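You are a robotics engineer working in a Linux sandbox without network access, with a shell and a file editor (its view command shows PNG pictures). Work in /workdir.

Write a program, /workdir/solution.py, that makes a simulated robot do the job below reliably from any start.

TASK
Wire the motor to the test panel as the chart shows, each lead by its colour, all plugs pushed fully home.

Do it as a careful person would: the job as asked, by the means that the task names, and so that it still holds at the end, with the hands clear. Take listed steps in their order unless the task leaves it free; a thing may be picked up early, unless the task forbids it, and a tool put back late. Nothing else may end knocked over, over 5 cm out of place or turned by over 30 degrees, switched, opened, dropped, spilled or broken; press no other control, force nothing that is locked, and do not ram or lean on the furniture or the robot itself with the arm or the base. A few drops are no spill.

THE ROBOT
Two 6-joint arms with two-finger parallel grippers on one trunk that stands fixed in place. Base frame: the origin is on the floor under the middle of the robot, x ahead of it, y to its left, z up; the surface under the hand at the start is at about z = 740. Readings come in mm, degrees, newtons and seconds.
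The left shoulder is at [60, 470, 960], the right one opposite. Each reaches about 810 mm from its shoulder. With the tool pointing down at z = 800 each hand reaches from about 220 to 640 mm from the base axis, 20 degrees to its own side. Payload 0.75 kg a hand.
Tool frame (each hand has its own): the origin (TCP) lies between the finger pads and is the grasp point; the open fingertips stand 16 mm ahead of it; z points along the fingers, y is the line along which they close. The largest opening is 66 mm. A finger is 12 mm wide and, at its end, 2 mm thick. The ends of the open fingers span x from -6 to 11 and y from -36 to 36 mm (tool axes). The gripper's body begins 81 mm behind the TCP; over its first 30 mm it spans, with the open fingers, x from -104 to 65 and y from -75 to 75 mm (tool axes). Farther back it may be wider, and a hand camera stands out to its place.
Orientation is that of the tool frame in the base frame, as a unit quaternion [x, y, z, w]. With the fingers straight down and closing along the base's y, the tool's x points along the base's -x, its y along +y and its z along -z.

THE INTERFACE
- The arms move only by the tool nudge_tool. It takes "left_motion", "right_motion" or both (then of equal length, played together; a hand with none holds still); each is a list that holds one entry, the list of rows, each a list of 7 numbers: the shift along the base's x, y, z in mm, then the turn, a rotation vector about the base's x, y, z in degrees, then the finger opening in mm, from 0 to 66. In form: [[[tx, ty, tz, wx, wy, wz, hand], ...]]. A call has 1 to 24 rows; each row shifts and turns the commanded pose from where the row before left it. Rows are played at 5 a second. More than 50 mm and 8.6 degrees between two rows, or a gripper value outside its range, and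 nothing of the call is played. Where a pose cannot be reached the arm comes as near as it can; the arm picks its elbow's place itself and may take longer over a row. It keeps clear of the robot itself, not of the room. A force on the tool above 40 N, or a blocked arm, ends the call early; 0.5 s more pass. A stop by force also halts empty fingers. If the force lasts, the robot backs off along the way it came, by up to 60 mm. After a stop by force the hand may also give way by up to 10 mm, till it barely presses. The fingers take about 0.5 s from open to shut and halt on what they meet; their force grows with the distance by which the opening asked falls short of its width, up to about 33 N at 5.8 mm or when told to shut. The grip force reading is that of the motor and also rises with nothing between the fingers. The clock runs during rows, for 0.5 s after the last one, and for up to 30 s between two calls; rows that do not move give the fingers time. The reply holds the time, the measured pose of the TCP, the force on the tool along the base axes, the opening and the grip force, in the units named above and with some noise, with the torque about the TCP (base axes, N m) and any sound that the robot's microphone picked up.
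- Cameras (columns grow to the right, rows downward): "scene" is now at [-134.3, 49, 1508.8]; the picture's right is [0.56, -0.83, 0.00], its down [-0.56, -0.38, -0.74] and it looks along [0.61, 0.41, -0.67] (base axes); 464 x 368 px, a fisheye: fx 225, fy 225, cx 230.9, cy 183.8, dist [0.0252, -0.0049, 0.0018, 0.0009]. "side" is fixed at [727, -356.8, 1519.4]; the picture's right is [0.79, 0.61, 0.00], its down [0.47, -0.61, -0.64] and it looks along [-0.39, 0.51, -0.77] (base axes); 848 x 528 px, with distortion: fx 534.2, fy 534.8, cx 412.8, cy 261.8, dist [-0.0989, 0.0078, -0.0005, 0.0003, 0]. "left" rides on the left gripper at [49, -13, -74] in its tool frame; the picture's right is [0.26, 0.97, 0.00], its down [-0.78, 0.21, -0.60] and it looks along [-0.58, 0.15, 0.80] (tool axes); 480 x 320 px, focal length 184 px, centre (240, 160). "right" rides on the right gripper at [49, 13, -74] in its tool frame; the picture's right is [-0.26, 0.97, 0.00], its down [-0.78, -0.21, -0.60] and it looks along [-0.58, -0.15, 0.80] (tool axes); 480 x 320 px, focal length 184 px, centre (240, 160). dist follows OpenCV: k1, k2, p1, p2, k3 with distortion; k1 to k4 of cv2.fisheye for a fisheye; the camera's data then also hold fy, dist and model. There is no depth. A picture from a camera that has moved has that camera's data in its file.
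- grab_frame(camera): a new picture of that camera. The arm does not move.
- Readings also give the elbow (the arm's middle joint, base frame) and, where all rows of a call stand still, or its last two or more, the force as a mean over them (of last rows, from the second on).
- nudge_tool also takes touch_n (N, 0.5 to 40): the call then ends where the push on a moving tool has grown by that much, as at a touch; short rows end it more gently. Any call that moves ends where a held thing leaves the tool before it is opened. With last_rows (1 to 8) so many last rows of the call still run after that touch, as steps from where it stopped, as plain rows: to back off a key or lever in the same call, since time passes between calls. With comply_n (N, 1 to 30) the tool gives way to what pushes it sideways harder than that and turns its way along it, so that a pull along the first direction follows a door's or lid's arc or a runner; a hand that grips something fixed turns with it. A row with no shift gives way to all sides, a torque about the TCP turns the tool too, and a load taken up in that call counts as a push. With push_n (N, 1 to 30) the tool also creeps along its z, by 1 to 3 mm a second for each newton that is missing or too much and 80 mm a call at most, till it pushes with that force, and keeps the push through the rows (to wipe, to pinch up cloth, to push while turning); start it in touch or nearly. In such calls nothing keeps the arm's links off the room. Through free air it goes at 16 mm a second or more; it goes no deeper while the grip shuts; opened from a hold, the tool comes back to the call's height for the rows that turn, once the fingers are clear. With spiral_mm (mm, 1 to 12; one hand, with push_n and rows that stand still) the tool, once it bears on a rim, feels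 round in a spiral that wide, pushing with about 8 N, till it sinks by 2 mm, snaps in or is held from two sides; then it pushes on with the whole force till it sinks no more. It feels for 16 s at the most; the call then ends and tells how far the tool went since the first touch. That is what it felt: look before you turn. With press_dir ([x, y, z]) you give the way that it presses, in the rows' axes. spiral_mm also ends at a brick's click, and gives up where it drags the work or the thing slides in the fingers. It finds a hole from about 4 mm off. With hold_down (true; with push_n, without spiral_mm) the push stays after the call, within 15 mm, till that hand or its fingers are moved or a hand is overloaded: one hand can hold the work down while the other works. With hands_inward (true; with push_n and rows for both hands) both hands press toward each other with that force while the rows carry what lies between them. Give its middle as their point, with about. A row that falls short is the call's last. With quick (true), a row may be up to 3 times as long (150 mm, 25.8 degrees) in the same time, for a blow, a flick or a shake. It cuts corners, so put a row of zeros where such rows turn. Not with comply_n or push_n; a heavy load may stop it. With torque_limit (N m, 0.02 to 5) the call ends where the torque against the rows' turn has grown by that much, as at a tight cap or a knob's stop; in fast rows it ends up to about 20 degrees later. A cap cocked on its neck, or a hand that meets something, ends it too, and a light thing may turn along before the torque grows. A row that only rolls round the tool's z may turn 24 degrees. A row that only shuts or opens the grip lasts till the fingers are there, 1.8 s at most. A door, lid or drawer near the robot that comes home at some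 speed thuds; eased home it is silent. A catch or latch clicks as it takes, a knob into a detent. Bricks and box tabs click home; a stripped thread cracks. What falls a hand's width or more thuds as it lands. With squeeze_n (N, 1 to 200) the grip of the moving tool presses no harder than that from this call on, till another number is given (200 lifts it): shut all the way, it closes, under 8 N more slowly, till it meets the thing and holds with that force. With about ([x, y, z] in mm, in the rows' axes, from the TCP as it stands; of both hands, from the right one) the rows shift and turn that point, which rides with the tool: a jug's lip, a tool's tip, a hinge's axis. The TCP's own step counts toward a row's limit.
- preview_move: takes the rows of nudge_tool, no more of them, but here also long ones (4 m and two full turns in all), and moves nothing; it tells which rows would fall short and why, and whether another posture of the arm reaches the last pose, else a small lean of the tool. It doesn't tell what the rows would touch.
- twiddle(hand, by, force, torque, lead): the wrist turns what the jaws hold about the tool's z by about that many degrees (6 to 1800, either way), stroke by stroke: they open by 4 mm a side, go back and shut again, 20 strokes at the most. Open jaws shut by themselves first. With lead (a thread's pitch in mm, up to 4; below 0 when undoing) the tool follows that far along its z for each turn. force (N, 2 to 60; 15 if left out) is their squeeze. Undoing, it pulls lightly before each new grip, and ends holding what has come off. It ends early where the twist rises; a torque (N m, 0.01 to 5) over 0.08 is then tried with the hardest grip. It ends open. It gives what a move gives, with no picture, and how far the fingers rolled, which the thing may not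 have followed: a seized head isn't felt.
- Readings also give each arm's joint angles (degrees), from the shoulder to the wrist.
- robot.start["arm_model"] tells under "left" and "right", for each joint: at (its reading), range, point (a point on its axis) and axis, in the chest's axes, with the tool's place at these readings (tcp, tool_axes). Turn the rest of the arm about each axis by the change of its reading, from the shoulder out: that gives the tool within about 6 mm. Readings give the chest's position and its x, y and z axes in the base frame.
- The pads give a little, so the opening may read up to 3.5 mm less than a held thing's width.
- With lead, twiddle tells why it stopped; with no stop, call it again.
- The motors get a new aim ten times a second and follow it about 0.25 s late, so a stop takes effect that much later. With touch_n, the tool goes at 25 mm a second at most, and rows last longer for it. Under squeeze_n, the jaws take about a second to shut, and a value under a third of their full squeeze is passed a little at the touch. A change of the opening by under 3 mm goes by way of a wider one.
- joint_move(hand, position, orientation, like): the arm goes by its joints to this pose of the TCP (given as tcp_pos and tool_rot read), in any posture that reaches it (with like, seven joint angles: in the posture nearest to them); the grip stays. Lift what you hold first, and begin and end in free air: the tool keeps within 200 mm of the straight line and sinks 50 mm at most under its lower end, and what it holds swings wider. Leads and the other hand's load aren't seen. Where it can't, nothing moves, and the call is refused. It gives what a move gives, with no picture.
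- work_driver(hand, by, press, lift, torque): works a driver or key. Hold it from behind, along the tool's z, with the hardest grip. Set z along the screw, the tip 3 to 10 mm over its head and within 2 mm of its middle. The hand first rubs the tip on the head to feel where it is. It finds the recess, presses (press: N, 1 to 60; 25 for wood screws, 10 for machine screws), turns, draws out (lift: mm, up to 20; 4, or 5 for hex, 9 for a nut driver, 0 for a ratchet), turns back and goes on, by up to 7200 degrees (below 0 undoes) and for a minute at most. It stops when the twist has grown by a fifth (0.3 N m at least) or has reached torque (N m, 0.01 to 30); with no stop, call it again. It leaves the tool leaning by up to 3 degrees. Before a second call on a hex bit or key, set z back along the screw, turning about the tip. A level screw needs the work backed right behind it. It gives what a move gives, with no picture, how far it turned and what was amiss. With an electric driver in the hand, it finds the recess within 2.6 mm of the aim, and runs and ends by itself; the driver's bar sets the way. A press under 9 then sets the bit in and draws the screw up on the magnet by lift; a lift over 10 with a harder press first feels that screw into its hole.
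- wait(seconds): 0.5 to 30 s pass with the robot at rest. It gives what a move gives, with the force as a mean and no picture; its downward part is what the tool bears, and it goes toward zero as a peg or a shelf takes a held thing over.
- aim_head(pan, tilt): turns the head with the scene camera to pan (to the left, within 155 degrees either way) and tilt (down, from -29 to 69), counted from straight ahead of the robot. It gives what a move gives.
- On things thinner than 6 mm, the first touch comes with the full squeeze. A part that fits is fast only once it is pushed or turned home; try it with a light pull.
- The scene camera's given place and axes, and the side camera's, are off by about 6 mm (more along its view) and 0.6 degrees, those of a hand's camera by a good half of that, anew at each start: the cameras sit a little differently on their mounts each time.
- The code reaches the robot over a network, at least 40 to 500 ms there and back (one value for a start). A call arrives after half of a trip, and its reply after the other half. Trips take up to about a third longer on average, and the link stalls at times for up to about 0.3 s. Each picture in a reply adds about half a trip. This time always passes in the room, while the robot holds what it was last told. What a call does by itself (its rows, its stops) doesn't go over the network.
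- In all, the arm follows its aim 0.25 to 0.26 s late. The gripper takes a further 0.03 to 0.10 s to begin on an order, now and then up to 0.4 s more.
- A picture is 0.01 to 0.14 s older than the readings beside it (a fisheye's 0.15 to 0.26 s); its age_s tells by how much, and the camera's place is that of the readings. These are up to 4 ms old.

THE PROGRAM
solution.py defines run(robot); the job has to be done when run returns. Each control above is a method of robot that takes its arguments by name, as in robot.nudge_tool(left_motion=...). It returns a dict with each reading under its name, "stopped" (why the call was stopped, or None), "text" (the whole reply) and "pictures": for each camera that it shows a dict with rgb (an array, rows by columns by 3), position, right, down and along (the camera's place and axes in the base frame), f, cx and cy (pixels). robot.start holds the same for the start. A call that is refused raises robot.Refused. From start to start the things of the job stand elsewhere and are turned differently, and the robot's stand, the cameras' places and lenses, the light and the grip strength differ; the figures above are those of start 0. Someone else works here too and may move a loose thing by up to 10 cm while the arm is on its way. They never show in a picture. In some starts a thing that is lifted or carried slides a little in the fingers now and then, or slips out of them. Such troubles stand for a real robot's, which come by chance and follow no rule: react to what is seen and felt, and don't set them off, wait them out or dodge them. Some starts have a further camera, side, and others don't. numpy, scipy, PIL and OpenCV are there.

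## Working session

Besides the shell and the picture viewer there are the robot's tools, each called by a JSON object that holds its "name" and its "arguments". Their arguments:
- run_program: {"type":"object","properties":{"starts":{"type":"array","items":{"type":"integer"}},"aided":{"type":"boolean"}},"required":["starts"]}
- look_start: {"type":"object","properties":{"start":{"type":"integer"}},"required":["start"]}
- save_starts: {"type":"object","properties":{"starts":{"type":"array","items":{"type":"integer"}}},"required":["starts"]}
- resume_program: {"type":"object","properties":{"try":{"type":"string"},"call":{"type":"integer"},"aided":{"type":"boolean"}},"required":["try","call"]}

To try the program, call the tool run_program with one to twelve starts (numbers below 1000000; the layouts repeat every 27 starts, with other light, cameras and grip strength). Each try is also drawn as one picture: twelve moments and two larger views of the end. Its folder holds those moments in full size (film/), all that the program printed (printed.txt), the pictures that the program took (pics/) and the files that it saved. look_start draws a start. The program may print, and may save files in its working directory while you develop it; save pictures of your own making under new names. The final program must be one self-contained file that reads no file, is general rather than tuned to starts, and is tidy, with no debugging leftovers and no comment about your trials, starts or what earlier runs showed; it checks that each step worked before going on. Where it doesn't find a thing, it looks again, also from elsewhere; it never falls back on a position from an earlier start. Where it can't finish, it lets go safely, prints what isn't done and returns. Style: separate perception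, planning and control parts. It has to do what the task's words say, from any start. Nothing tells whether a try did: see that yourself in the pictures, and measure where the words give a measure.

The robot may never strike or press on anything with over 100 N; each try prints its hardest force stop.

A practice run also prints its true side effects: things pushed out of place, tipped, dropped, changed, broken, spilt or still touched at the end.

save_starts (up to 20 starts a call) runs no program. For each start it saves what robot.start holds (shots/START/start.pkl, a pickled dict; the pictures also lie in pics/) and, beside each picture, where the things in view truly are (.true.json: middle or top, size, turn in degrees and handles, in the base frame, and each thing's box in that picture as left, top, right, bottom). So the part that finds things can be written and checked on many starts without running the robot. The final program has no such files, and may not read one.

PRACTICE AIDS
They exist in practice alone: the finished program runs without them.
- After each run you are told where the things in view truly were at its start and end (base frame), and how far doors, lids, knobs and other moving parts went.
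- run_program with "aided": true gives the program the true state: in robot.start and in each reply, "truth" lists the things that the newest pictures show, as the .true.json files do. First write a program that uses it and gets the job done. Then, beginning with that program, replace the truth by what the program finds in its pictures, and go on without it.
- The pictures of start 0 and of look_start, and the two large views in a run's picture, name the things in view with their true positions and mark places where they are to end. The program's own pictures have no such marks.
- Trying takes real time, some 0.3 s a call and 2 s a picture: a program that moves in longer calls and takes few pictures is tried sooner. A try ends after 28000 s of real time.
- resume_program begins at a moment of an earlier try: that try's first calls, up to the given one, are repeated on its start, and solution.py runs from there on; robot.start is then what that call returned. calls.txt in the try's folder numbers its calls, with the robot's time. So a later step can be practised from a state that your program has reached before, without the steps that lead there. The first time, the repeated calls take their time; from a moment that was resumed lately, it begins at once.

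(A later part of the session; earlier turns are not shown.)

```bash
cd /workdir && cat src/50_task*; cat dev/e6.py
```

```text
# ======================================================================================
# Control: the job
# ======================================================================================

class Wiring:
    """Looks, picks, plugs in and checks, with one hand over the bench at a time."""

    def __init__(self, robot):
        self.robot, self.bench, self.calibration = robot, Bench(), Calibration()
        self.arms = {hand: Arm(robot, hand, self.calibration.errors[hand]) for hand in SIDE}
        self.mats = {}
        self.arm = None           # the one that is over the bench

    # ---- moving and looking

    def use(self, hand):
        if self.arm is not self.arms[hand]:
            self.park()
            self.arm = self.arms[hand]

    def park(self):
        if self.arm:
            self.go(PARKED[self.arm.hand])
            self.arm = None

    def go(self, goal, opening=None, lowest=CRUISE_Z, step=45.0):
        arm = self.arm
        route = plan_route(self.bench, arm.hand, arm.command, goal, max(opening or 0, arm.width), lowest)
        return arm.travel(route, step, opening=opening)

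    def view(self, thing=None):
        """A picture of the working hand, placed by a unit in it if one is named: (view, that unit's fit)."""
        view = self.arm.picture()
        view.place(self.arm.errors)
        fit = thing and self.calibration.observe(view, thing, self.bench.free_sockets)
        self.bench.read_colours(view, self.mats[view.hand])
        if fit: note('   fit', thing.name, fit.good, '%.0f/%d' % (fit.support, fit.in_view), self.arm.pose.step_to(view.tool), np.array(list(fit.rings.values())))  # dev
        return view, fit

    def look_at(self, target, eye, hand=None):
        """A view of a place from about target + eye, by the given hand if that can get there."""
        plans = {name: plan_look(self.bench, name, arm.command, target, np.array(eye, float)) for name, arm in self.arms.items()}
        hand = min(plans, key=lambda name: plans[name][0] - 3 * (name == hand))
        if plans[hand][1] is None:
            return None
        self.use(hand)
        self.go(plans[hand][1], opening=66, lowest=890)
        view = self.view(self.bench.nearest_unit(target))[0]
        self.bench.note_leads(view)
        return view

    # ---- the panel and the motor

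    def find_units(self, things):
        """Finds units with the head's camera, the hands out of its way."""
        self.park()
        for pan, tilt in ((3, 52), (-18, 46), (22, 46)):
            self.robot.aim_head(pan=pan, tilt=tilt)
            view = View(self.robot.grab_frame(camera="scene")["pictures"]["scene"])
            for thing in list(things):
                score, pose = search_unit(view, thing)
                note('scene', thing.name, score, pose and pose.at)  # dev
                if score > 0.58:
                    thing.pose = pose
                    self.calibration.doubt(thing, 10, 2)
                    things = [other for other in things if other is not thing]
            if not things:
                return True
        return False

    def calibrate(self, hand):
        """Shows a hand's camera the units from several sides, to learn its mount and the arm's errors."""
        bench, side, views = self.bench, SIDE[hand], []
        self.use(hand)
        outer, inner = (bench.socket(name) for name in (("AMMETER IN", "SUPPLY NEUTRAL") if side > 0 else ("FIELD OUT", "LAMP OUT")))
        for target, eye, heading in ((outer - [90, 0, 0], (-30, 0, 270), 190), (outer + [10, 0, 0], (-150, 0, 170), 150),
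                                     (outer + [30, -30 * side, 0], (-190, 0, 140), 185), (inner - [60, 0, 0], (-50, 0, 250), 240),
                                     (inner - [90, -40 * side, 0], (-30, -50 * side, 270), 100)):
            headings = [side * (heading + aside) for aside in (0, 25, -25, 50)]
            tool = plan_look(bench, hand, PARKED[hand].turned(about_z(side * (heading - 180)), PARKED[hand].at),
                             target, np.array(eye, float), headings)[1]
            if tool and self.go(tool, opening=66, lowest=890):
                views.append(self.arm.picture())
        self.arm.errors.fitted_mount = fit_mount(hand, views)
        for view, thing in itertools.product(views, bench.units[::int(side)]):
            fit = self.calibration.observe(view, thing, bench.free_sockets)
            if fit: note('   cal', thing.name, fit.good, '%.0f/%d' % (fit.support, fit.in_view), self.arm.errors.values)  # dev
        self.mats[hand] = mat_colour(views, bench.panel)
        return views

    def survey(self):
        for hand, arm in self.arms.items():
            arm.travel([arm.command.shifted(UP * max(0, 980 - arm.command.at[2])), PARKED[hand]], opening=66)
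        if not self.find_units(self.bench.units):
            return False
        views = self.calibrate("right") + self.calibrate("left")
        for view in views:
            view.place(self.calibration.errors[view.hand])
            self.bench.read_colours(view, self.mats[view.hand])
            self.bench.note_leads(view)
        for colour in CHART:
            self.bench.loose[colour] = distinct([plug for view in views for plug in rough_plugs([view], colour, self.bench, True)], 28)[:2]
            tell(colour, self.bench.loose[colour])  # dev
        for view in views: show(view, sum(self.bench.loose.values(), []), 'survey')  # dev
        return True

    # ---- finding a plug

    def places_to_look(self, colour, sockets):
        """Where a loose plug of a colour should be, then all along the bench."""
        bench = self.bench
        anchors = [bench.socket(name) - [60, 0, DECK_HEIGHT] for name in CHART[colour] if name in bench.seated]
        if bench.loose[colour]:
            last = np.mean([plug.middle for plug in bench.loose[colour]], axis=0)
            for anchor in anchors:
                span = 60 + 0.55 * np.linalg.norm(np.subtract(*map(bench.socket, CHART[colour])))
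                last = anchor + unit(last - anchor) * min(np.linalg.norm(last - anchor), span)
            yield last
        yield from anchors
        rows = bench.panel.pose.to_world(grid([-170, -30], np.arange(-480, 330, 160), [-DECK_HEIGHT]))
        yield from sorted(rows, key=lambda place: abs(place[1] - bench.socket(sockets[0])[1]))

    def locate(self, colour, sockets):
        """The loose plugs of a colour as they lie now, and the views that show them."""
        bench = self.bench
        wanted = sum(name not in bench.seated for name in CHART[colour])
        expected = choose_plug(bench, bench.loose[colour], sockets)
        hand = expected[2].hand if expected else None
        for place in self.places_to_look(colour, sockets):
            view = self.look_at(place, (-70, 0, 270), hand)
            plugs = find_plugs([view], colour, bench)[:wanted] if view else []
            if view: tell(colour, plugs); show(view, plugs, 'look')  # dev
            if plugs:
                views, hand = [view], view.hand
                if len(plugs) < wanted or any(plug.score < 0.6 or abs(plug.axis[2]) > 0.01 for plug in plugs):
                    views += filter(None, [self.look_at(plugs[0].middle, (-40, 110 * SIDE[hand], 220), hand)])
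                    plugs = find_plugs(views, colour, bench)[:wanted]
                    tell(colour, plugs); show(views[-1], plugs, 'look2')  # dev
                if plugs:
                    bench.loose[colour] = plugs
                    return plugs, views
            hand = self.arm and self.arm.hand
        return [], []

    # ---- picking up and putting down

    def see_again(self, colour, plug, views):
        """Adds a view to those of a plug and finds it anew; where they disagree, the new view counts alone."""
        views = views[-2:] + [self.view(self.bench.nearest_unit(plug.middle))[0]]
        plugs = [refine_plug(views, colour, plug, self.bench)]
        if min(plugs[0].score, joint_scores(views[-1:], colour, plugs[0].tip[None], plugs[0].axis[None])[0]) < 0.5:
            views = views[-1:]
            plugs = find_plugs(views, colour, self.bench)
        plug = min(plugs, key=lambda other: np.linalg.norm(other.middle - plug.middle), default=None)
        tell(colour, [plug] if plug else []); show(views[-1], plugs, 'again%d' % len(views))  # dev
        return plug, views

    def reach_for(self, colour, plug, socket, grasp, views, shunned):
        """Brings the open fingers close to a plug, looking on the way: the grasp in the arm's reckoning, or None."""
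        self.use(grasp.hand)
        arm, bench, standoff = self.arm, self.bench, 70
        if not self.go(grasp.tool.shifted(-grasp.onward * standoff + UP * 20), opening=44, lowest=880):
            return None
        for _ in range(5):
            aim = grasp.tool.shifted(-grasp.onward * standoff)
            arm.arrive(aim, grasp.onward, opening=44 if standoff > 30 else grasp.opening)
            plug, views = self.see_again(colour, plug, views)
            if not plug:
                return None
            renewed = make_grasp(bench, arm.hand, plug, grasp.style, grasp.opening)
            if renewed and grasp_strain(bench, renewed) < np.inf:
                renewed.direct = grasp.direct
            else:
                renewed = plan_grasp(bench, plug, socket, [arm.hand], shunned)[1]
            if not renewed:
                return None
            grasp, change = renewed, grasp.tool.step_to(renewed.tool)
            moved, twist = np.linalg.norm(change[:3]), np.linalg.norm(change[3:])
            note('   pick', grasp.style, 'moved %.1f twist %.1f' % (moved, twist))  # dev
            if standoff < 30 and moved < 7 and twist < 10:
                middle = arm.pose.to_world(views[-1].tool.to_local(plug.middle))
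                grasp.plug = Plug(middle + plug.axis * BODY_MIDDLE, plug.axis)
                return grasp
            standoff = 24
            if moved > 25 or twist > 30:
                standoff = 70
                arm.shift(UP * 30)
                self.go(grasp.tool.shifted(-grasp.onward * standoff + UP * 20), lowest=830)
        return None

    def pick(self, colour, grasp):
        """Shuts the fingers on the plug that they have reached for, and lifts it; true if it is held."""
        arm, plug = self.arm, grasp.plug
        arm.trim(grasp.hold.middle, plug.middle - grasp.onward * 20, grasp.onward, 1.5)
        ahead = (plug.middle - arm.pose.to_world(grasp.hold.middle)) @ grasp.onward
        went = arm.feel_along(grasp.onward, ahead, 7 if grasp.grounded else 1)
        short = ahead - went if grasp.grounded and went and abs(ahead - went) < 5 else 0
        note('   down', plug.middle - arm.pose.to_world(grasp.hold.middle), 'F', arm.force)  # dev
        arm.grip(0)
        held = plug.placed(arm.pose.shifted(grasp.onward * short).inverse())
        axis = unit(held.axis * [1, 0, 1])
        grasp.hold = Plug(held.middle * [1, 0, 1] + axis * BODY_MIDDLE, axis)
        note('   shut', arm.width, 'F', arm.force, 'middle', held.middle)  # dev
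        if arm.width < 7:
            arm.grip(grasp.opening)
        arm.shift(-grasp.onward * 38, step=10)
        if self.holding():
            view = self.view()[0]
            before = grasp.hold  # dev
            grasp.hold = fit_hold(view, colour, grasp.hold, 1.0)
            tell_hold(self, view, colour, before, grasp.hold)  # dev
            return True
        arm.shift(UP * 30, opening=30)
        return False

    def holding(self):
        return self.arm.opening == 0 and self.arm.width > 7

    def put_down(self, colour, hold, socket):
        """Lays the held plug on the table, where it can be taken for its socket."""
        arm = self.arm
        tool = plan_put_down(self.bench, arm.hand, arm.pose, hold, colour, socket)
        note('put down', tool and (hold.placed(tool).middle, heading_of(hold.placed(tool).axis)))  # dev
        if tool and self.go(tool.shifted(UP * 40), lowest=790, step=30):
            arm.arrive(tool.shifted(UP * 16), -UP)
            low = min(hold.placed(arm.pose).middle[2] - BODY_RADIUS, hand_points(arm.pose, 12)[0][:, 2].min())
            arm.feel_along(-UP, low - TABLE_Z, 1)
        self.bench.loose[colour] = [hold.placed(arm.pose)]
        arm.grip(26)
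        arm.shift(UP * 50)

    # ---- plugging in

    def line_up(self, colour, hold, socket, heading):
        """Brings the held plug's pin just over its socket: (hold, the socket as the arm reckons it), or None."""
        arm, bench, thing = self.arm, self.bench, self.bench.unit_of(socket)
        target, height = bench.socket(socket), 15
        for _ in range(4):
            arm.arrive(upright_pose(hold, target + UP * height, heading), -UP)
            if not self.holding():
                return None
            if thing is bench.motor:
                self.calibration.doubt(thing, 1.5, 0.7)
            view, fit = self.view(thing)
            before = hold  # dev
            hold = max((fit_hold(view, colour, hold, doubt) for doubt in (0.4, 3.0)),
                       key=lambda found: found.score - 0.02 * np.linalg.norm(found.tip - hold.tip))
            tell_hold(self, view, colour, before, hold, socket)  # dev
            if not (fit and fit.good):
                height += 8
                continue
            seen = hold.placed(view.tool)
            miss = bench.socket(socket) - seen.tip
            target, height = arm.pose.to_world(hold.tip) + miss, 11
            note('   miss', miss, 'tilt %.1f' % angle_between(seen.axis, -UP))  # dev
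            if np.linalg.norm(miss[:2]) < 7 and angle_between(seen.axis, -UP) < 5:
                arm.trim(hold.tip, target + UP * 7, -UP, 0.9)
                return hold, target
        return None

    def snapped(self):
        return self.arm.sounds[-1:] == ["snap"]

    def push_in(self, hold, mouth):
        """Lowers the pin into the socket and pushes till it snaps or is held up; gives the depth that it reached."""
        arm = self.arm
        inward = unit((arm.kinematics.shoulder - mouth) * [1, 1, 0])

        def depth():
            return mouth[2] - arm.pose.to_world(hold.tip)[2]
        told, eased = max(5.0, depth()), 0.0
        free = arm.shift(UP * (depth() - told), step=2.5)
        while True:
            note('   push told %.0f depth %.1f' % (told, depth()), 'side', (arm.pose.to_world(hold.tip) - mouth)[:2], 'F', arm.force, arm.sounds)  # dev
            behind = told - depth()
            if self.snapped() or not free or behind > (9 if depth() < 5 else 17) or depth() > PIN_LENGTH + 7:
                return depth()
            free = arm.shift(-UP * 5 + inward * (0.35 * behind - eased), step=2.5)
            told, eased = told + 5, 0.35 * behind

    def push_again(self, hold, mouth):
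        """Takes a plug that stands in its socket anew, a little higher and free of strain, and pushes it on."""
        arm = self.arm
        arm.relax()
        if not self.snapped():
            plug = hold.placed(arm.pose)
            arm.grip(20)
            arm.arrive(arm.pose.shifted(UP * 3), -UP)
            arm.grip(0)
            hold = plug.placed(arm.pose.inverse())
            self.push_in(hold, mouth)
        return hold

    def sound_depth(self, colour, hold, socket):
        """With the pin resting on the deck, a view tells how far from the camera the plug truly is."""
        view, fit = self.view(self.bench.unit_of(socket))
        before = hold  # dev
        hold = fit_hold(view, colour, hold, 1.0)
        if fit and fit.good:
            tip = view.tool.to_world(hold.tip)
            error = view.on_level(view.project(tip), DECK_Z + RING_HEIGHT / 2) - tip
            if np.linalg.norm(error) < 10:
                hold = Plug(hold.tip + error @ view.tool.axes, hold.axis, hold.score)
            note('   sounded', error, 'miss', self.bench.socket(socket) - tip - error)  # dev
        tell_hold(self, view, colour, before, hold, socket)  # dev
        return hold

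    def let_go(self):
        arm = self.arm
        arm.relax()
        arm.grip(22)
        arm.shift(-arm.command.axes[:, 2] * 55, step=14)

    def insert(self, colour, hold, socket):
        """Carries the held plug to its socket and pushes it home; the hand ends empty."""
        arm, bench = self.arm, self.bench
        heading = plan_insertion(bench, arm.hand, hold, socket, arm.pose)[1]
        note('insert', socket, heading)  # dev
        if heading is not None:
            hover = upright_pose(hold, bench.socket(socket) + UP * 34, heading)
            self.go(hover, lowest=hover.at[2], step=30)
            for _ in range(4):
                lined_up = self.holding() and self.line_up(colour, hold, socket, heading)
                if not lined_up:
                    break
                hold, mouth = lined_up
                arm.sounds.clear()
                depth = self.push_in(hold, mouth)
                note('PUSHED', arm.hand, colour, socket, self.snapped(), 'hd %.0f' % heading, 'side', ((arm.pose.to_world(hold.tip) - mouth) @ about_z(heading)), 'across %.1f place %.1f' % (hold.tip @ np.cross(hold.axis, [0, 1, 0]), hold.tip @ hold.axis - (FINGER_TIP @ hold.axis).max()), 'F', arm.force)  # dev
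                if depth > 8 and not self.snapped():
                    hold = self.push_again(hold, mouth)
                if self.snapped():
                    self.let_go()
                    bench.seated[socket] = colour
                    view = self.view(bench.unit_of(socket))[0]; show(view, [bench.home(socket)], 'home'); tell(colour, [bench.home(socket)])  # dev
                    return True
                if depth <= 8:
                    hold = self.sound_depth(colour, hold, socket)
                arm.relax()
                arm.shift(UP * (depth + 22), step=6)
        if self.holding():
            self.put_down(colour, hold, socket)
        else:
            arm.shift(UP * 30, opening=30)
        return False

    def connect(self, colour, sockets):
        """Gets a loose plug of a colour into one of the sockets."""
        shunned = []
        for _ in range(5):
            plugs, views = self.locate(colour, sockets)
            choice = choose_plug(self.bench, plugs, sockets, shunned)
            if not choice:
                note('NO GRASP' if plugs else 'NOT FOUND', colour)  # dev
                return False
            plug, socket, planned = choice
            note('PICK', colour, socket, planned.hand, planned.style, planned.opening, planned.direct, plug.middle)  # dev
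            grasp = self.reach_for(colour, plug, socket, planned, views, shunned)
            if not (grasp and self.pick(colour, grasp)):
                shunned.append((planned.hand, planned.style))
                note('MISSED', colour)  # dev
                continue
            self.bench.loose[colour] = [other for other in plugs if other is not plug]
            if not grasp.direct or grasp.hold.score < 0.35:
                self.put_down(colour, grasp.hold, socket)
            elif self.insert(colour, grasp.hold, socket):
                note('HOME', colour, socket)  # dev
                return True
            else: note('FAILED', colour, socket)  # dev
        return False

    def run(self):
        if not self.survey():
            print("Not done: the panel or the motor could not be found.")
            return
        for colour, sockets in WIRING_ORDER:
            self.connect(colour, [name for name in sockets if name not in self.bench.seated])
            if _L.clock > LIMIT: break  # dev
        self.park()
        print("free:", self.bench.free_sockets)


def run(robot):
    Wiring(robot).run()

# ---- experiment: capture range
def _ins(self, colour, hold, socket):
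    arm, bench = self.arm, self.bench
    heading = plan_insertion(bench, arm.hand, hold, socket, arm.pose)[1]
    note('insert', socket, heading)
    hover = upright_pose(hold, bench.socket(socket) + UP * 34, heading)
    self.go(hover, lowest=hover.at[2], step=30)
    out = unit((bench.socket(socket) - arm.kinematics.shoulder) * [1, 1, 0]); R = np.array([out, np.cross(UP, out), UP])
    offs = [(-1, 0), (-2, 0), (0, 0), (-3, 0), (-1, 2), (1, 0), (-4, 0), (-1, -2), (2, 0), (-5, 0), (0, 3), (3, 0), (0, -3), (-1, 0), (-1, 0), (0, 0)]
    for k, off in enumerate(offs):
        arm.arrive(upright_pose(hold, bench.socket(socket) + UP * 13, heading), -UP)
        view, fit = self.view(bench.unit_of(socket)); before = hold
        hold = fit_hold(view, colour, hold, 0.7); tell_hold(self, view, colour, before, hold, socket)
        mouth = arm.pose.to_world(hold.tip) + bench.socket(socket) - hold.placed(view.tool).tip
        arm.trim(hold.tip, mouth + np.array([*off, 5]) @ R, -UP, 0.9)
        rel = lambda: R @ (arm.pose.to_world(hold.tip) - mouth)
        start, r0, log = arm.pose, rel(), []
        for depth, force in ((2.5, 0), (2.5, 3), (10, 3)) + (((12, 8), (13, 12), (14, 16), (14, 20), (14, 24)) if k > 12 else ()):
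            if depth > 3 and rel()[2] > -2.5: break
            arm.press_down(start.shifted(-UP * (r0[2] + depth)), hold.tip, force)
            log += [rel(), (R @ arm.force).round()]
            if self.snapped(): break
        note('TRIAL', off, r0, '|', *log, arm.sounds, _err(colour, hold.placed(arm.pose)))
        if self.snapped(): break
        arm.relax(); arm.shift(UP * (14 - rel()[2]), step=6)
    raise SystemExit
Wiring.insert = _ins
def _r(self):
    self.survey()
    k = int(self.robot.start['left_tcp_pos'][0]) % 4
    try: self.connect(*[("red", CHART["red"][:1]), ("green", CHART["green"]), ("blue", ("LAMP OUT",)), ("red", CHART["red"][1:])][k])
    except SystemExit: pass
Wiring.run = _r
```

```bash
cd /workdir && cat dev/wrap.py; cat nt.sh ev.sh; cat dev/ed.py; cat dev/load.py; cat sh.py
```

```text
# ---- dev wrapper (not part of the final program)
import pickle as _pk, time as _tm, traceback as _tb
np.set_printoptions(precision=1, suppress=True, linewidth=200)
class _Log:
    def __init__(s, r):
        s._r = r; s.start = r.start; s.Refused = r.Refused; s.n = 0; s.clock = r.start.get('clock', 0); s.t0 = _tm.time(); s.truth = None
        s.f = open('log.pkl', 'wb'); s._put(('start', {}, r.start)); s.notes = open('notes.txt', 'w'); s.shown = open('shown.pkl', 'wb'); s.brief = []; s.state = open('state.pkl', 'wb')
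    def _put(s, e):
        _pk.dump(e, s.f); s.f.flush()
    def __getattr__(s, name):
        f = getattr(s._r, name)
        def g(**k):
            if s.clock > LIMIT + 200: raise TimeoutError
            t = _tm.time(); r = f(**k); r['wall'] = _tm.time() - t; s.n += 1; s.clock = r.get('clock', s.clock)
            s.truth = r.get('truth')
            s._put((name, k, r))
            if r.get('stopped') or r.get('heard') or any('out of reach' in a for a in r):
                note('   !', r.get('stopped'), r.get('heard'), [(a, r[a]) for a in r if 'out of reach' in a])
            return r
        return g
_run = run
_L = None
def note(*a):
    print('[%d %.0fs]' % (_L.n, _L.clock), *a, file=_L.notes, flush=True)
    if a[0] in ('MISSED', 'FAILED', 'NO GRASP', 'NOT FOUND', 'LOOSE'): _L.brief.append('%s %s@%d' % (a[0], a[1], _L.n))
def _true(colour): return [(np.array(t['centre']), t.get('tilt')) for t in _L.truth or [] if t['name'] == colour + ' plug']
def _err(colour, p):
    T = _true(colour)
    if not T: return ''
    c, tilt = min(T, key=lambda t: np.linalg.norm(t[0] - p.at(28.))); return 'true %s tilt %s err %s' % (c, tilt, p.at(28.) - c)
def tell(colour, plugs):
    for p in plugs: note('  ', colour, p.middle, 'hd %.0f dip %.0f sc %.2f cr %.2f' % (heading_of(p.axis), -np.degrees(np.arcsin(p.axis[2])), p.score, p.crowding), _err(colour, p))
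    if not plugs: note('  ', colour, 'none', _true(colour))
def tell_hold(w, v, colour, a, b, socket=None):
    ang = lambda h: np.degrees(np.arctan2(h.axis[0], h.axis[2])); d = b.tip - a.tip
    note('   hold w %.1f tip' % w.arm.width, b.tip, 'slant %.1f->%.1f along %.1f across %.1f sc %.2f' % (ang(a), ang(b), d @ a.axis, d @ np.cross(a.axis, [0, 1, 0]), b.score), _err(colour, b.placed(v.tool)))
    show(v, [b.placed(v.tool)], 'hold', socket and round_edge(w.bench.socket(socket), RING_RADIUS, 16).points)
def show(v, plugs, label, pts=None):
    L = []
    for pl in plugs:
        sd = unit(np.cross(pl.axis, pl.middle - v.camera.at)); o = [(0, 2), (18, 2), (18, 6), (46, 6), (56, 2.5)]
        L.append(v.project(np.array([pl.at(s) + sd * t for s, t in o] + [pl.at(s) - sd * t for s, t in o[::-1]])))
    if pts is not None: L.append(v.project(pts))
    b = _W.bench; fl = lambda p: (p.at, p.axes)
    _pk.dump(dict(n=getattr(v, 'n', 0), label=label, hand=v.hand, width=v.width, tool=fl(v.tool), mount=fl(v.mount), units=[fl(u.pose) for u in b.units], seated=dict(b.seated), mat=_W.mats[v.hand], plugs=[(p.tip, p.axis, p.score) for p in plugs]), _L.state); _L.state.flush()
    _pk.dump((_L.n, label, cv2.imencode('.jpg', v.rgb[..., ::-1].astype('u1'), [1, 92])[1], L), _L.shown); _L.shown.flush()
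_init, _picture = Wiring.__init__, Arm.picture
def _i(self, robot):
    global _W
    _W = self; _init(self, robot)
def _p(self):
    v = _picture(self); v.n = _L.n; return v
Wiring.__init__, Arm.picture = _i, _p
def run(robot):
    global _L
    _L = _Log(robot)
    try: _run(_L)
    except Exception: print(_tb.format_exc()[-900:]); note(_tb.format_exc())
    finally:
        _L.f.close(); print(_L.brief, 'wall %.0f cpu %.0f' % (_tm.time() - _L.t0, _tm.process_time()))
#!/bin/bash
# nt.sh start lo hi [exclude]: notes between calls
d=$(ls -d runs/*_start$1 runs/$1 2>/dev/null | tail -1)
awk -v lo=$2 -v hi=$3 '{n=substr($1,2)+0} n>=lo&&n<=hi' $d/notes.txt | grep -vE "${4:-^$}" | sed 's/  */ /g' | cut -c1-190
#!/bin/bash
# ev.sh RUNNO [pattern]: key events per start
for d in runs/$1_start*; do echo "== $d"; grep -E "${2:-PICK|MISSED|FAILED|NO GRASP|NOT FOUND|put down|! [^N]|pop|Error|LOOSE}" $d/notes.txt | grep -v 'push told' | sed 's/  */ /g' | cut -c1-${3:-110}; done

def sub(f,a,b,n=1):
    f='/workdir/'+f; s=open(f).read(); assert s.count(a)>=1,(f,a); open(f,'w').write(s.replace(a,b) if n==0 else s.replace(a,b,n))
def cut(f,a,b,new):
    f='/workdir/'+f; s=open(f).read(); i=s.index(a); j=s.index(b,i) if b else len(s); open(f,'w').write(s[:i]+new+s[j:])
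G,V,ED,H,U,P,B,PL,A,T=['src/'+n+'.py' for n in '10_geometry 20_view 21_edges 22_hand 24_units 26_plugs 28_bench 30_planning 40_arm 50_task'.split()]
import glob,pickle,sys,time,json
sys.path.insert(0,'/workdir')
from mont import mont
for f in sorted(glob.glob('/workdir/src/*.py')): exec(compile(open(f).read(),f,'exec'))
np.set_printoptions(precision=2,suppress=True,linewidth=200)
def truth_of(s):
    T={}
    for f in glob.glob(f'/workdir/shots/{s}/pics/*.true.json'):
        for t in json.load(open(f))['things']: T[(t['name'],tuple(t['centre']))]=t
    return list(T.values())
def load(run):
    f=open(f'/workdir/runs/{run}/log.pkl','rb'); L=[]
    while True:
        try: e=pickle.load(f)
        except Exception: return L
        if isinstance(e,list): return e
        L.append(e)
def hand_pics(run):
    last={}; out=[]
    for i,(n,k,r) in enumerate(load(run)):
        last.update({a:b for a,b in r.items() if a!='pictures'})
        if n=='grab_frame' and k['camera'] in SIDE:
            h=k['camera']
            out.append(dict(run=run,i=i,h=h,pic=r['pictures'][h],pose=Pose(np.array(last[h+'_tcp_pos']),Rotation.from_quat(last[h+'_tool_rot']).as_matrix()),w=last[h+'_width'],q=np.delete(np.array(last[h+'_joint angles']),2),truth=r.get('truth'),F=np.array(last[h+'_force'])))
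    return out
def bgr(p): return np.ascontiguousarray(np.asarray(p['rgb'] if isinstance(p,dict) else p)[...,::-1]).astype('u1')
COL=dict(red=(0,0,255),yellow=(0,255,255),blue=(255,100,0),green=(0,255,0),black=(255,255,255))
def draw(im,v,pl,c=(255,0,255),k=1,txt=True):
    sd=unit(np.cross(pl.axis,pl.middle-v.camera.at))
    o=[(0,2),(18,2),(18,6),(46,6),(56,2.5)]; pts=np.array([pl.at(s)+sd*t for s,t in o]+[pl.at(s)-sd*t for s,t in o[::-1]])
    u=(v.project(pts)+.5)*k-.5
    if np.abs(u).max()<5000:
        cv2.polylines(im,[np.round(u*8).astype('i4')],True,c,1,cv2.LINE_AA,3)
        if txt: cv2.putText(im,'%.2f z%.0f'%(pl.score,pl.middle[2]),tuple(u[0].astype(int)),0,.4,c)
def moves(run):
    L=load(run); rd=lambda r,h: Pose(np.array(r[h+'_tcp_pos'],float),Rotation.from_quat(r[h+'_tool_rot']).as_matrix())
    sent={h:rd(L[0][2],h) for h in SIDE}; out=[]
    for i,(n,k,r) in enumerate(L):
        if n!='nudge_tool': continue
        for h in SIDE:
            if h+'_motion' in k:
                Q=[KINEMATICS[h].joints(sent[h])]
                for row in k[h+'_motion'][0]:
                    sent[h]=Pose(sent[h].at+row[:3],turn(row[3:6])@sent[h].axes); Q.append(KINEMATICS[h].joints(sent[h]))
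                if r['stopped']: sent[h]=rd(r,h)
                out.append(dict(i=i,h=h,Q=np.array(Q),sent=sent[h],pose=rd(r,h),q=np.delete(np.array(r[h+'_joint angles']),2),qi=KINEMATICS[h].joints(rd(r,h)),r=r,k=k))
    return out

class Replay:
    """stands in for the robot: serves the logged replies in order"""
    class Refused(Exception): pass
    def __init__(s,run,stop=1e9): s.L=load(run); s.start=s.L[0][2]; s.n=0; s.stop=stop
    def __getattr__(s,name):
        def g(**k):
            s.n+=1
            if s.n>s.stop or s.n>=len(s.L): raise StopIteration
            assert s.L[s.n][0]==name,(s.n,name,s.L[s.n][0]); return s.L[s.n][2]
        return g

def states(run,labels=None,L=None):
    """shown views, placed as the program had them"""
    L=L or load(run); f=open(f'/workdir/runs/{run}/state.pkl','rb')
    while True:
        try: s=pickle.load(f)
        except Exception: return
        if labels and not s['label'].startswith(tuple(labels)): continue
        r=L[s['n']][2]; v=HandView(r['pictures'][s['hand']],s['hand'],s['width'])
        class E:
            true_pose=staticmethod(lambda r:Pose(*s['tool'])); mount=staticmethod(lambda:Pose(*s['mount']))
        v.place(E); v.n=s['n']; v.truth=r.get('truth'); v.label=s['label']; v.run=run; v.mat=s['mat']
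        b=Bench()
        for u,p in zip(b.units,s['units']): u.pose=Pose(*p)
        b.seated=s['seated']; v.bench=b; v.plugs=[Plug(*p) for p in s['plugs']]; v.extra=s
        yield v
def cached(name,keep=lambda s:True):
    f=open(f'/workdir/tmp/{name}.pkl','rb')
    while True:
        try: s=pickle.load(f)
        except Exception: return
        if not keep(s): continue
        v=HandView(s['pic'],s['hand'],s['width'])
        class E:
            true_pose=staticmethod(lambda r:Pose(*s['tool'])); mount=staticmethod(lambda:Pose(*s['mount']))
        v.place(E); b=Bench()
        for k in ('n','truth','label','run','mat','colour'): setattr(v,k,s[k])
        for u,p in zip(b.units,s['units']): u.pose=Pose(*p)
        b.seated=s['seated']; v.bench=b; v.plugs=[Plug(*p) for p in s['plugs']]; b.read_colours(v,v.mat)
        yield v
def true_of(v,p,colour=None):
    T=[t for t in v.truth if t['name']==(colour or v.colour)+' plug']
    return min(T,key=lambda t:np.linalg.norm(t['centre']-p.at(28.))) if T else None
# sh.py run lo hi [crop] : montage of the annotated views between calls lo and hi
import sys,pickle,cv2,numpy as np,glob
from mont import mont
run=glob.glob('runs/*'+sys.argv[1])[-1] if '_' in sys.argv[1] else sorted(glob.glob('runs/*_start'+sys.argv[1]))[-1]
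lo,hi=int(sys.argv[2]),int(sys.argv[3]); mode=sys.argv[4] if len(sys.argv)>4 else ''
f=open(run+'/shown.pkl','rb'); ims=[];lab=[]
while True:
    try: n,l,j,L=pickle.load(f)
    except Exception: break
    if lo<=n<=hi and (len(sys.argv)<6 or l.startswith(tuple(sys.argv[5].split(',')))):
        k=2 if mode=='z' else 1
        im=cv2.resize(cv2.imdecode(j,1),None,fx=k,fy=k,interpolation=cv2.INTER_CUBIC)
        for u in L:
            if np.abs(u).max()<3000: cv2.polylines(im,[np.round(((u+.5)*k-.5)*8).astype('i4')],True,(255,0,255),1,cv2.LINE_AA,3)
        ims.append(im[:200*k,140*k:340*k] if mode in('z','c') else im); lab.append(f'{n} {l}')
mont(ims,min(len(ims),{'z':4,'c':8}.get(mode,4)),'tmp/a.png',.75 if mode=='s' else 1,lab)
```

```bash
cd /workdir && ./ev.sh 013 TRIAL 330 | cut -c1-330 | head -70
```

```text
== runs/013_start1
[44 70s] TRIAL (-1, 0) [-1.1 -0.2 4.7] | [-0.7 0.4 -1.9] [-1. -0. 3.] [-0.7 -0.2 -4.6] [ 3. -2. 3.] [ -0.9 -0.2 -10.7] [ 1. -1. 5.] [] true [459. 50. 803.] tilt 2 err [ 3.2 -0.2 0. ]
[53 82s] TRIAL (-2, 0) [-1.9 -2. 2.5] | [-2.6 -1.6 -0.7] [-2. -1. 4.] [-1.2 -1.7 -0.7] [ 1. -1. 6.] [] true [453. 52. 812.] tilt 11 err [ 2.2 -0.4 0.5]
[63 97s] TRIAL (0, 0) [ 0.1 -0. 4.3] | [ 0.8 -0.4 -1.9] [ 0. -0. 4.] [ 0.2 0.3 -4.1] [ 5. -0. 2.] [ 0.2 0.3 -9.9] [3. 0. 5.] [] true [460. 50. 803.] tilt 1 err [ 1.6 -0.5 -0. ]
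[72 108s] TRIAL (-3, 0) [-2.2 -0.3 2.9] | [-1.2 -0.1 -0.5] [-3. 0. 4.] [-0.6 -0.1 -1.4] [-1. -1. 8.] [] true [454. 52. 811.] tilt 11 err [ 1.8 0.1 -0. ]
[79 117s] TRIAL (-1, 2) [-0.2 1.9 11.7] | [ 0.6 1.7 -1.3] [-2. -0. 5.] [ 0.2 0.3 -4.2] [ 3. -1. 3.] [ 0.5 -0. -10.2] [ 1. -0. 5.] [] true [460. 50. 803.] tilt 1 err [ 1. -0.7 -0.8]
[86 126s] TRIAL (1, 0) [ 1.6 -0. 5.8] | [ 1.7 0.5 -1.1] [-2. -0. 4.] [ 2.1 0.4 -1.5] [ 3. -2. 9.] [] true [458. 50. 812.] tilt 8 err [ 0.8 -0.2 -1.3]
[93 134s] TRIAL (-4, 0) [-4.1 0.4 5.7] | [-2.6 0.2 -0.4] [ 2. -0. 3.] [-1.7 -0.1 -1.2] [ 5. -1. 6.] [] true [459. 51. 812.] tilt 1 err [ 0.2 -0.2 -0.8]
[102 146s] TRIAL (-1, -2) [ 0.2 -2.7 5.1] | [-0.5 -2.6 -0.5] [-5. 0. 4.] [ 1.2 -2.3 -1.1] [-4. 1. 8.] [] true [459. 47. 812.] tilt 1 err [ 1.3 0.2 -1. ]
[110 157s] TRIAL (2, 0) [ 2.1 -0.1 6.2] | [ 1. 0.2 -2.4] [-5. 1. 3.] [ 0.8 0.2 -5.7] [3. 0. 4.] [ 0.8 0.3 -11.6] [-3. 1. 4.] [] true [460. 49. 802.] tilt 2 err [ 1. 0.2 -1.3]
[118 166s] TRIAL (-5, 0) [-5.1 0.3 4.7] | [-4.9 0.3 -0.5] [-4. 1. 6.] [-3.7 0.1 -0.8] [-0. 1. 8.] [] true [455. 53. 812.] tilt 4 err [ 1. 0.5 -0.7]
[127 179s] TRIAL (0, 3) [-0.3 2.9 2.8] | [-1.4 2.7 -0.6] [-13. 1. 4.] [ 0.7 2.7 -1.1] [ 3. -1. 9.] [] true [463. 51. 812.] tilt 2 err [ 0.2 -0. -0.8]
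[136 192s] TRIAL (3, 0) [3.7 0.5 5.6] | [ 4. 0. -0.7] [-0. 0. 4.] [ 5.3 0.3 -1.1] [ 4. 0. 11.] [] true [463. 47. 812.] tilt 1 err [ 0.7 -0.4 -0.8]
[144 203s] TRIAL (0, -3) [-0.5 -2.9 4.4] | [-1.3 -3.1 -0.8] [-3. 0. 4.] [-0.1 -3.2 -1. ] [1. 0. 8.] [] true [458. 47. 812.] tilt 2 err [ 0.7 0.8 -0.7]
[156 219s] TRIAL (-1, 0) [-1.6 -0.2 4.8] | [-2.7 -0.2 -0.5] [-8. 1. 4.] [-0.3 0.1 -2.9] [6. 1. 5.] [-0.1 0.2 -9.3] [5. 1. 5.] [ -1. -0. -13.2] [10. -0. 9.] [ -1.6 -0.2 -14.5] [ 2. -1. 12.] [ -1.6 -0.2 -16.1] [15. -1. 15.] [ -2.2 -0.4 -17.4] [13. -1. 17.] ['snap'] true [459. 51. 796.] tilt 4 err [-0.5 0.5 -1.2]
== runs/013_start2
[45 76s] TRIAL (-1, 0) [-0.6 0.4 4.3] | [-1.6 1.2 -1.2] [-5. 0. 7.] [-0.5 0.8 -2.3] [-0. -0. 6.] [] true [460. 225. 811.] tilt 1 err [-0.3 3. -0.3]
[52 86s] TRIAL (-2, 0) [-1.9 0.6 6.1] | [-2.5 0.8 -0.9] [-4. 1. 6.] [-1.9 0.8 -1.6] [-0. 1. 6.] [] true [459. 226. 812.] tilt 1 err [-0.3 2.7 -0.8]
[59 96s] TRIAL (0, 0) [0.2 0.3 5.8] | [ 0.6 0.1 -2.1] [-5. -0. 6.] [ 1.1 0.3 -2.3] [-3. -0. 9.] [] true [462. 225. 811.] tilt 1 err [-0.6 2. -0.7]
[66 105s] TRIAL (-3, 0) [-3.7 0.2 5.8] | [-4.2 1. -0.8] [-5. 1. 6.] [-3.6 1. -1.1] [-6. 1. 10.] [] true [458. 227. 812.] tilt 1 err [-0.4 2.8 -0.5]
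[73 115s] TRIAL (-1, 2) [-1.1 2. 5.5] | [-1.3 1.9 -1. ] [-6. 1. 7.] [-0.6 1.1 -1.7] [-1. -1. 6.] [] true [461. 226. 812.] tilt 1 err [-0.2 2.1 -1.1]
[80 124s] TRIAL (1, 0) [ 1.7 -0.3 7. ] | [ 1.8 -0.3 -1.6] [-1. 1. 4.] [ 1.8 -0.4 -2. ] [ 2. -0. 6.] [] true [460. 224. 812.] tilt 2 err [-0.1 2.2 -1.4]
[86 133s] TRIAL (-4, 0) [-3.8 -0. 13.5] | [-4.2 0.3 -0.8] [-8. 1. 8.] [-2.4 0.1 -1.3] [-1. -1. 7.] [] true [459. 226. 812.] tilt 1 err [-0.2 3. -0.9]
[93 143s] TRIAL (-1, -2) [-1.6 -1.3 5.8] | [-0. -2.4 -0.4] [ 1. -1. 3.] [-1. -0.1 -1.8] [3. 0. 5.] [] true [457. 225. 812.] tilt 3 err [ 0.3 2.6 -1.1]
[100 153s] TRIAL (2, 0) [ 1.3 -0.4 6.2] | [ 1. -1.3 -1.2] [-4. -1. 7.] [ 1.1 -0.7 -1.6] [-1. -0. 7.] [] true [461. 224. 812.] tilt 0 err [ 0.6 2.4 -1.2]
[109 166s] TRIAL (-5, 0) [-6.9 1.3 4.3] | [-6.4 1.6 -0.3] [-3. 1. 6.] [-5.6 1.9 -0.6] [ 0. -1. 8.] [] true [455. 229. 813.] tilt 2 err [ 0. 2.9 -1.2]
[118 180s] TRIAL (0, 3) [-0.5 3.4 3.5] | [ 0.7 2.4 -0.9] [-0. -1. 4.] [ 0.7 2.7 -1.3] [-1. -1. 5.] [] true [461. 226. 812.] tilt 1 err [ 0.2 3.2 -0.9]
[128 195s] TRIAL (3, 0) [3. 0.1 4.6] | [ 3.4 0.2 -1.8] [-4. -1. 7.] [ 3.3 1. -2.6] [-5. -0. 5.] [ 1.8 1.1 -11.4] [0. 0. 5.] [] true [461. 225. 802.] tilt 3 err [ 0.6 2.3 -1. ]
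[136 207s] TRIAL (0, -3) [ 0.6 -3.3 5.9] | [-0.1 -3.1 -1.1] [-5. -0. 7.] [ 1.6 -2.2 -1. ] [ 0. -1. 6.] [] true [460. 222. 813.] tilt 0 err [-0.1 3.1 -1.5]
[145 222s] TRIAL (-1, 0) [-0.4 -0.9 6.6] | [-1.2 -0.7 -1.4] [-2. 1. 5.] [-0.5 -0.7 -2. ] [1. 1. 7.] [] true [459. 224. 812.] tilt 1 err [-0. 2.9 -1.7]
[159 243s] TRIAL (-1, 0) [-0.9 0.4 6.9] | [-2.4 0.5 -1.5] [-3. -0. 4.] [-1.8 -0.5 -3.3] [1. 0. 4.] [-1.8 -0.7 -7.9] [ 3. -1. 5.] [ -2.1 -0.9 -12.8] [ 4. -1. 9.] [ -2.6 -0.7 -14.2] [ 6. -1. 9.] [ -2.6 -0.8 -14.6] [ 8. 1. 13.] [ -3.5 -1. -15.7] [10. -1. 16.] [ -4.3 -1.1 -16.5] [12. -2. 19.] [] true [458. 225. 797.] tilt 4 err [-0.
[168 254s] TRIAL (0, 0) [1.7 0.9 8.7] | [5.7 2.1 8.3] [-17. 2. 21.] [6.8 2.4 8.1] [-14. 1. 25.] [] true [463. 223. 797.] tilt 9 err [ 2.4 4. 23.7]
== runs/013_start3
[45 83s] TRIAL (-1, 0) [-0.9 -0.2 6.4] | [-1.9 -0.7 -0.6] [-3. -1. 5.] [-1.1 -0. -2.6] [1. 0. 3.] [-1. 0. -8.3] [ 2. -2. 6.] [] true [610. 255. 804.] tilt 0 err [-1. 2. -0.1]
[52 94s] TRIAL (-2, 0) [-2.7 0.3 4.3] | [-2.7 -1.2 -0.3] [-6. -1. 7.] [-1.3 -0.7 -1.1] [1. 0. 7.] [] true [606. 258. 811.] tilt 9 err [-0.3 2.1 -0.3]
[62 111s] TRIAL (0, 0) [-0.4 -0.3 4.3] | [ 0.7 -1. -0.4] [1. 0. 2.] [-0.5 0.2 -3.7] [ 4. -0. 4.] [-0.3 0. -8.6] [4. 1. 4.] [] true [610. 255. 804.] tilt 0 err [-0.5 2. -0.1]
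[69 122s] TRIAL (-3, 0) [-2.8 0.1 5.5] | [-1.6 -0.4 -0.4] [-1. 1. 4.] [-1.3 -0.1 -1.6] [ 1. -1. 5.] [] true [606. 259. 811.] tilt 10 err [-0.3 2.1 -0.6]
[78 137s] TRIAL (-1, 2) [-1.7 1.1 3.7] | [-1.2 0.4 -1.2] [-4. -1. 4.] [-0.5 0.4 -1.9] [-1. -0. 5.] [] true [609. 256. 811.] tilt 0 err [ 0.6 1.9 -0.3]
[88 153s] TRIAL (1, 0) [0.9 0.9 4.6] | [-0.3 0.7 -1.9] [-1. -1. 2.] [ 0.4 0.1 -4.9] [-6. -2. 3.] [ 0.2 0.1 -10.9] [-2. -0. 3.] [] true [611. 255. 802.] tilt 1 err [-0.2 1.7 -0.6]
[95 164s] TRIAL (-4, 0) [-3.5 0.4 6.1] | [-2.3 0.3 1.2] [ 1. -0. 3.] [-2.3 0.5 -0.9] [ 0. -1. 5.] [] true [605. 259. 812.] tilt 9 err [ 0.5 2.3 -0.7]
[102 175s] TRIAL (-1, -2) [-0.8 -1.7 5.8] | [ 0.5 -1.9 0.4] [ 3. -0. 3.] [ 1.1 -1.6 -1.5] [ 4. 1. 10.] [] true [611. 253. 812.] tilt 0 err [ 0.6 1.5 -0.6]
[109 185s] TRIAL (2, 0) [ 1.3 -0.5 9.6] | [ 2.8 -0.5 1.3] [2. 0. 3.] [ 1. -0.4 -4.6] [-2. -1. 3.] [ 1.2 -0.8 -8.2] [1. 0. 6.] [] true [609. 256. 807.] tilt 3 err [ 1. 1.1 -2.5]
[118 200s] TRIAL (-5, 0) [-4.6 0.7 5.8] | [-3.1 0.9 -1.4] [ 3. -1. 2.] [-2.9 0.9 -2.6] [5. 1. 7.] [-2. 0.9 -3. ] [ 0. 1. 12.] [] true [607. 258. 812.] tilt 2 err [ 0.7 1.6 -2.3]
[126 212s] TRIAL (0, 3) [-0.1 2.4 4.3] | [-0.8 2. -1.4] [-10. -1. 4.] [ 0. 0.9 -2.5] [-5. -2. 6.] [ -0.1 -0.3 -10.6] [ 4. -1. 6.] [] true [611. 255. 803.] tilt 2 err [ 0.4 1.1 -1.2]
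[134 225s] TRIAL (3, 0) [3.4 0.2 5.1] | [ 2.7 -0.9 -1.1] [-2. -0. 3.] [ 4. -0.6 -1.5] [ 2. 0. 11.] [] true [613. 254. 813.] tilt 3 err [ 0.3 1.4 -2. ]
[142 237s] TRIAL (0, -3) [-0.7 -2.7 5.4] | [-0.2 -1.5 -1.6] [-0. 0. 2.] [ 0. -1.5 -3.2] [5. 0. 6.] [ 0.7 -0.6 -8. ] [3. 1. 5.] [] true [609. 255. 807.] tilt 2 err [ 1. 1.8 -2.4]
[156 258s] TRIAL (-1, 0) [-1.6 -0.6 5.9] | [-1.8 -0.1 -1.6] [-5. -0. 3.] [-0.4 -0.3 -4. ] [4. 0. 4.] [-0.3 -0.2 -7. ] [1. 0. 7.] [ -0.4 -0.1 -11.9] [11. 0. 15.] [ -0.5 -0.1 -12. ] [ 6. -0. 18.] [ -0.3 -0.4 -12.4] [11. 1. 20.] [ -0.4 -0.3 -12.8] [15. 1. 24.] [ -1.1 0.1 -13.8] [ 8. -0. 25.] [] true [608. 257. 801.] tilt 8 err [ 0.
[163 269s] TRIAL (-1, 0) [-1.7 -0.5 5.4] | [-2.5 -0.2 -1.1] [-2. 0. 3.] [-1.1 -0. -2.1] [-1. 0. 5.] [] true [607. 259. 811.] tilt 9 err [ 0.1 1.5 -1. ]
[170 279s] TRIAL (0, 0) [-0.6 0.6 4.6] | [-0.5 0.5 2.2] [ 5. -1. 2.] [-1.9 1.7 -1.5] [8. 0. 6.] [] true [610. 257. 813.] tilt 1 err [ 0.3 2. -2.4]
== runs/013_start4
[45 79s] TRIAL (-1, 0) [-1.8 0.5 2.5] | [-1.8 0.3 -1.5] [-5. 0. 4.] [-0.9 0.3 -2.4] [ 1. -1. 5.] [] true [559. 255. 811.] tilt 1 err [ 0.3 1.6 -0.2]
[52 88s] TRIAL (-2, 0) [-2.8 0.3 5.2] | [-3.1 0.3 -0.9] [-4. -0. 4.] [-1.9 0.2 -1.3] [ 0. -0. 5.] [] true [558. 256. 812.] tilt 1 err [ 0.1 1.7 -0.2]
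[62 103s] TRIAL (0, 0) [-0.4 0.9 4.7] | [-1. 0.1 -2.7] [-4. 0. 4.] [-0.8 -0.1 -3.7] [-0. -1. 3.] [ -0.5 -0.3 -10.1] [1. 1. 5.] [] true [560. 255. 804.] tilt 1 err [-0.5 1.5 -1. ]
[69 112s] TRIAL (-3, 0) [-2.5 0.7 5.9] | [-3.7 0.8 -1.2] [-6. 1. 6.] [-2.2 0.7 -1.3] [-0. -0. 6.] [] true [553. 256. 813.] tilt 7 err [ 1.3 1.9 -1.5]
[76 123s] TRIAL (-1, 2) [-1.4 2.4 5.6] | [-0.7 3.3 -0.6] [-1. -1. 3.] [-0.4 3.2 -1.5] [-2. -1. 7.] [] true [561. 258. 813.] tilt 1 err [ 0.1 2.2 -2.1]
[85 137s] TRIAL (1, 0) [ 0.2 -0.3 4.3] | [-0.4 -0.1 -1.6] [-2. -1. 4.] [ 0.7 0.4 -2.9] [2. 1. 4.] [ 1.1 0.4 -8. ] [ 1. -0. 5.] [] true [559. 255. 806.] tilt 1 err [ 1.1 1.9 -1.4]
[94 151s] TRIAL (-4, 0) [-4.1 0.7 5.5] | [-4. 0.5 -0.6] [-2. 0. 4.] [-4. 0.5 -1. ] [ 1. -0. 7.] [] true [554. 257. 812.] tilt 6 err [-0.6 2.2 -0.7]
[103 165s] TRIAL (-1, -2) [-1.1 -1.4 5.2] | [-1.1 -1.3 -1.1] [-3. 0. 5.] [-0.5 -0.7 -3.6] [-1. 1. 2.] [ -0.6 -0.5 -10. ] [1. 1. 5.] [] true [560. 255. 803.] tilt 1 err [-1.1 1.6 -1.4]
[111 176s] TRIAL (2, 0) [ 1.9 -0. 6.1] | [ 0.3 -0.1 -2. ] [-6. -0. 5.] [ 1.2 -0.2 -4.5] [-5. 1. 5.] [ 1.6 -0.2 -9. ] [-1. -0. 7.] [] true [558. 255. 804.] tilt 5 err [-0.9 1.4 -1.7]
[118 185s] TRIAL (-5, 0) [-4.9 -0.2 4.8] | [-3.4 -0.9 -0.8] [ 1. -0. 2.] [-3.1 -0.7 -1.8] [ 2. -1. 6.] [] true [556. 256. 812.] tilt 3 err [ 0.1 1.6 -1.9]
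[127 199s] TRIAL (0, 3) [-0.5 2.6 4. ] | [ 0.6 2.9 -0.3] [ 1. -0. 2.] [ 0.3 3. -1.7] [-2. 0. 5.] [] true [561. 257. 813.] tilt 4 err [-0.3 2.3 -2.8]
[134 209s] TRIAL (3, 0) [ 3.2 -0.6 6.4] | [ 4.4 -0.2 -0.6] [-3. 1. 4.] [ 5.2 -0.2 -1. ] [-0. 0. 8.] [] true [563. 253. 813.] tilt 3 err [ 0.1 1.8 -2.5]
[141 219s] TRIAL (0, -3) [-0.2 -2.6 6.3] | [-0.6 -2.7 -0.5] [-6. 1. 4.] [ 1.2 -2.7 -0.9] [1. 1. 9.] [] true [560. 252. 812.] tilt 1 err [-0.7 1.7 -1.2]
[154 238s] TRIAL (-1, 0) [-0.7 -0.2 4.5] | [ 0.6 -0.3 -0.4] [-0. -0. 3.] [-0.3 0.2 -3.3] [3. 1. 4.] [ 0.1 0.3 -9.6] [ 3. -0. 5.] [ -0.7 0.2 -13.7] [2. 0. 8.] [ -1.4 0.1 -16.8] [ 1. -0. 10.] [ -1.6 0.1 -18.1] [ 9. -1. 12.] ['snap'] true [559. 255. 796.] tilt 3 err [-1.2 2.5 -2. ]
== runs/013_start5
[43 70s] TRIAL (-1, 0) [-1.5 0.6 5.1] | [-0.2 0.5 -1.3] [-0. -0. 4.] [ 0.1 0.2 -2.4] [ 3. -1. 4.] [] true [459. 175. 811.] tilt 1 err [ 3.8 1.8 -0.3]
[50 78s] TRIAL (-2, 0) [-2.7 -0.1 5.3] | [-3.3 -0.8 -0.7] [-5. 0. 5.] [-1.5 -0.7 -1.5] [2. 0. 5.] [] true [458. 176. 812.] tilt 2 err [ 3. 1.5 -0.5]
[56 85s] TRIAL (0, 0) [ 0.6 0.5 12.8] | [ 1.1 -0.3 -1.5] [-4. -0. 4.] [ 1.3 0.3 -1.9] [ 0. -0. 3.] [] true [460. 175. 811.] tilt 2 err [ 3.6 2.2 -0.1]
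[63 93s] TRIAL (-3, 0) [-3.4 0.8 5. ] | [-3. 1. -0.7] [0. 1. 2.] [-2.4 1.4 -1.2] [1. 0. 5.] [] true [458. 177. 813.] tilt 1 err [ 3.9 2.5 -1.4]
[70 102s] TRIAL (-1, 2) [-0.7 1.4 13.8] | [-1.4 0.7 -1.4] [-2. 1. 4.] [-1.7 -0.2 -4. ] [-0. -1. 3.] [-1.4 -0.5 -9.9] [ 1. -0. 6.] [] true [458. 176. 804.] tilt 4 err [ 3.6 1.7 -1.3]
```

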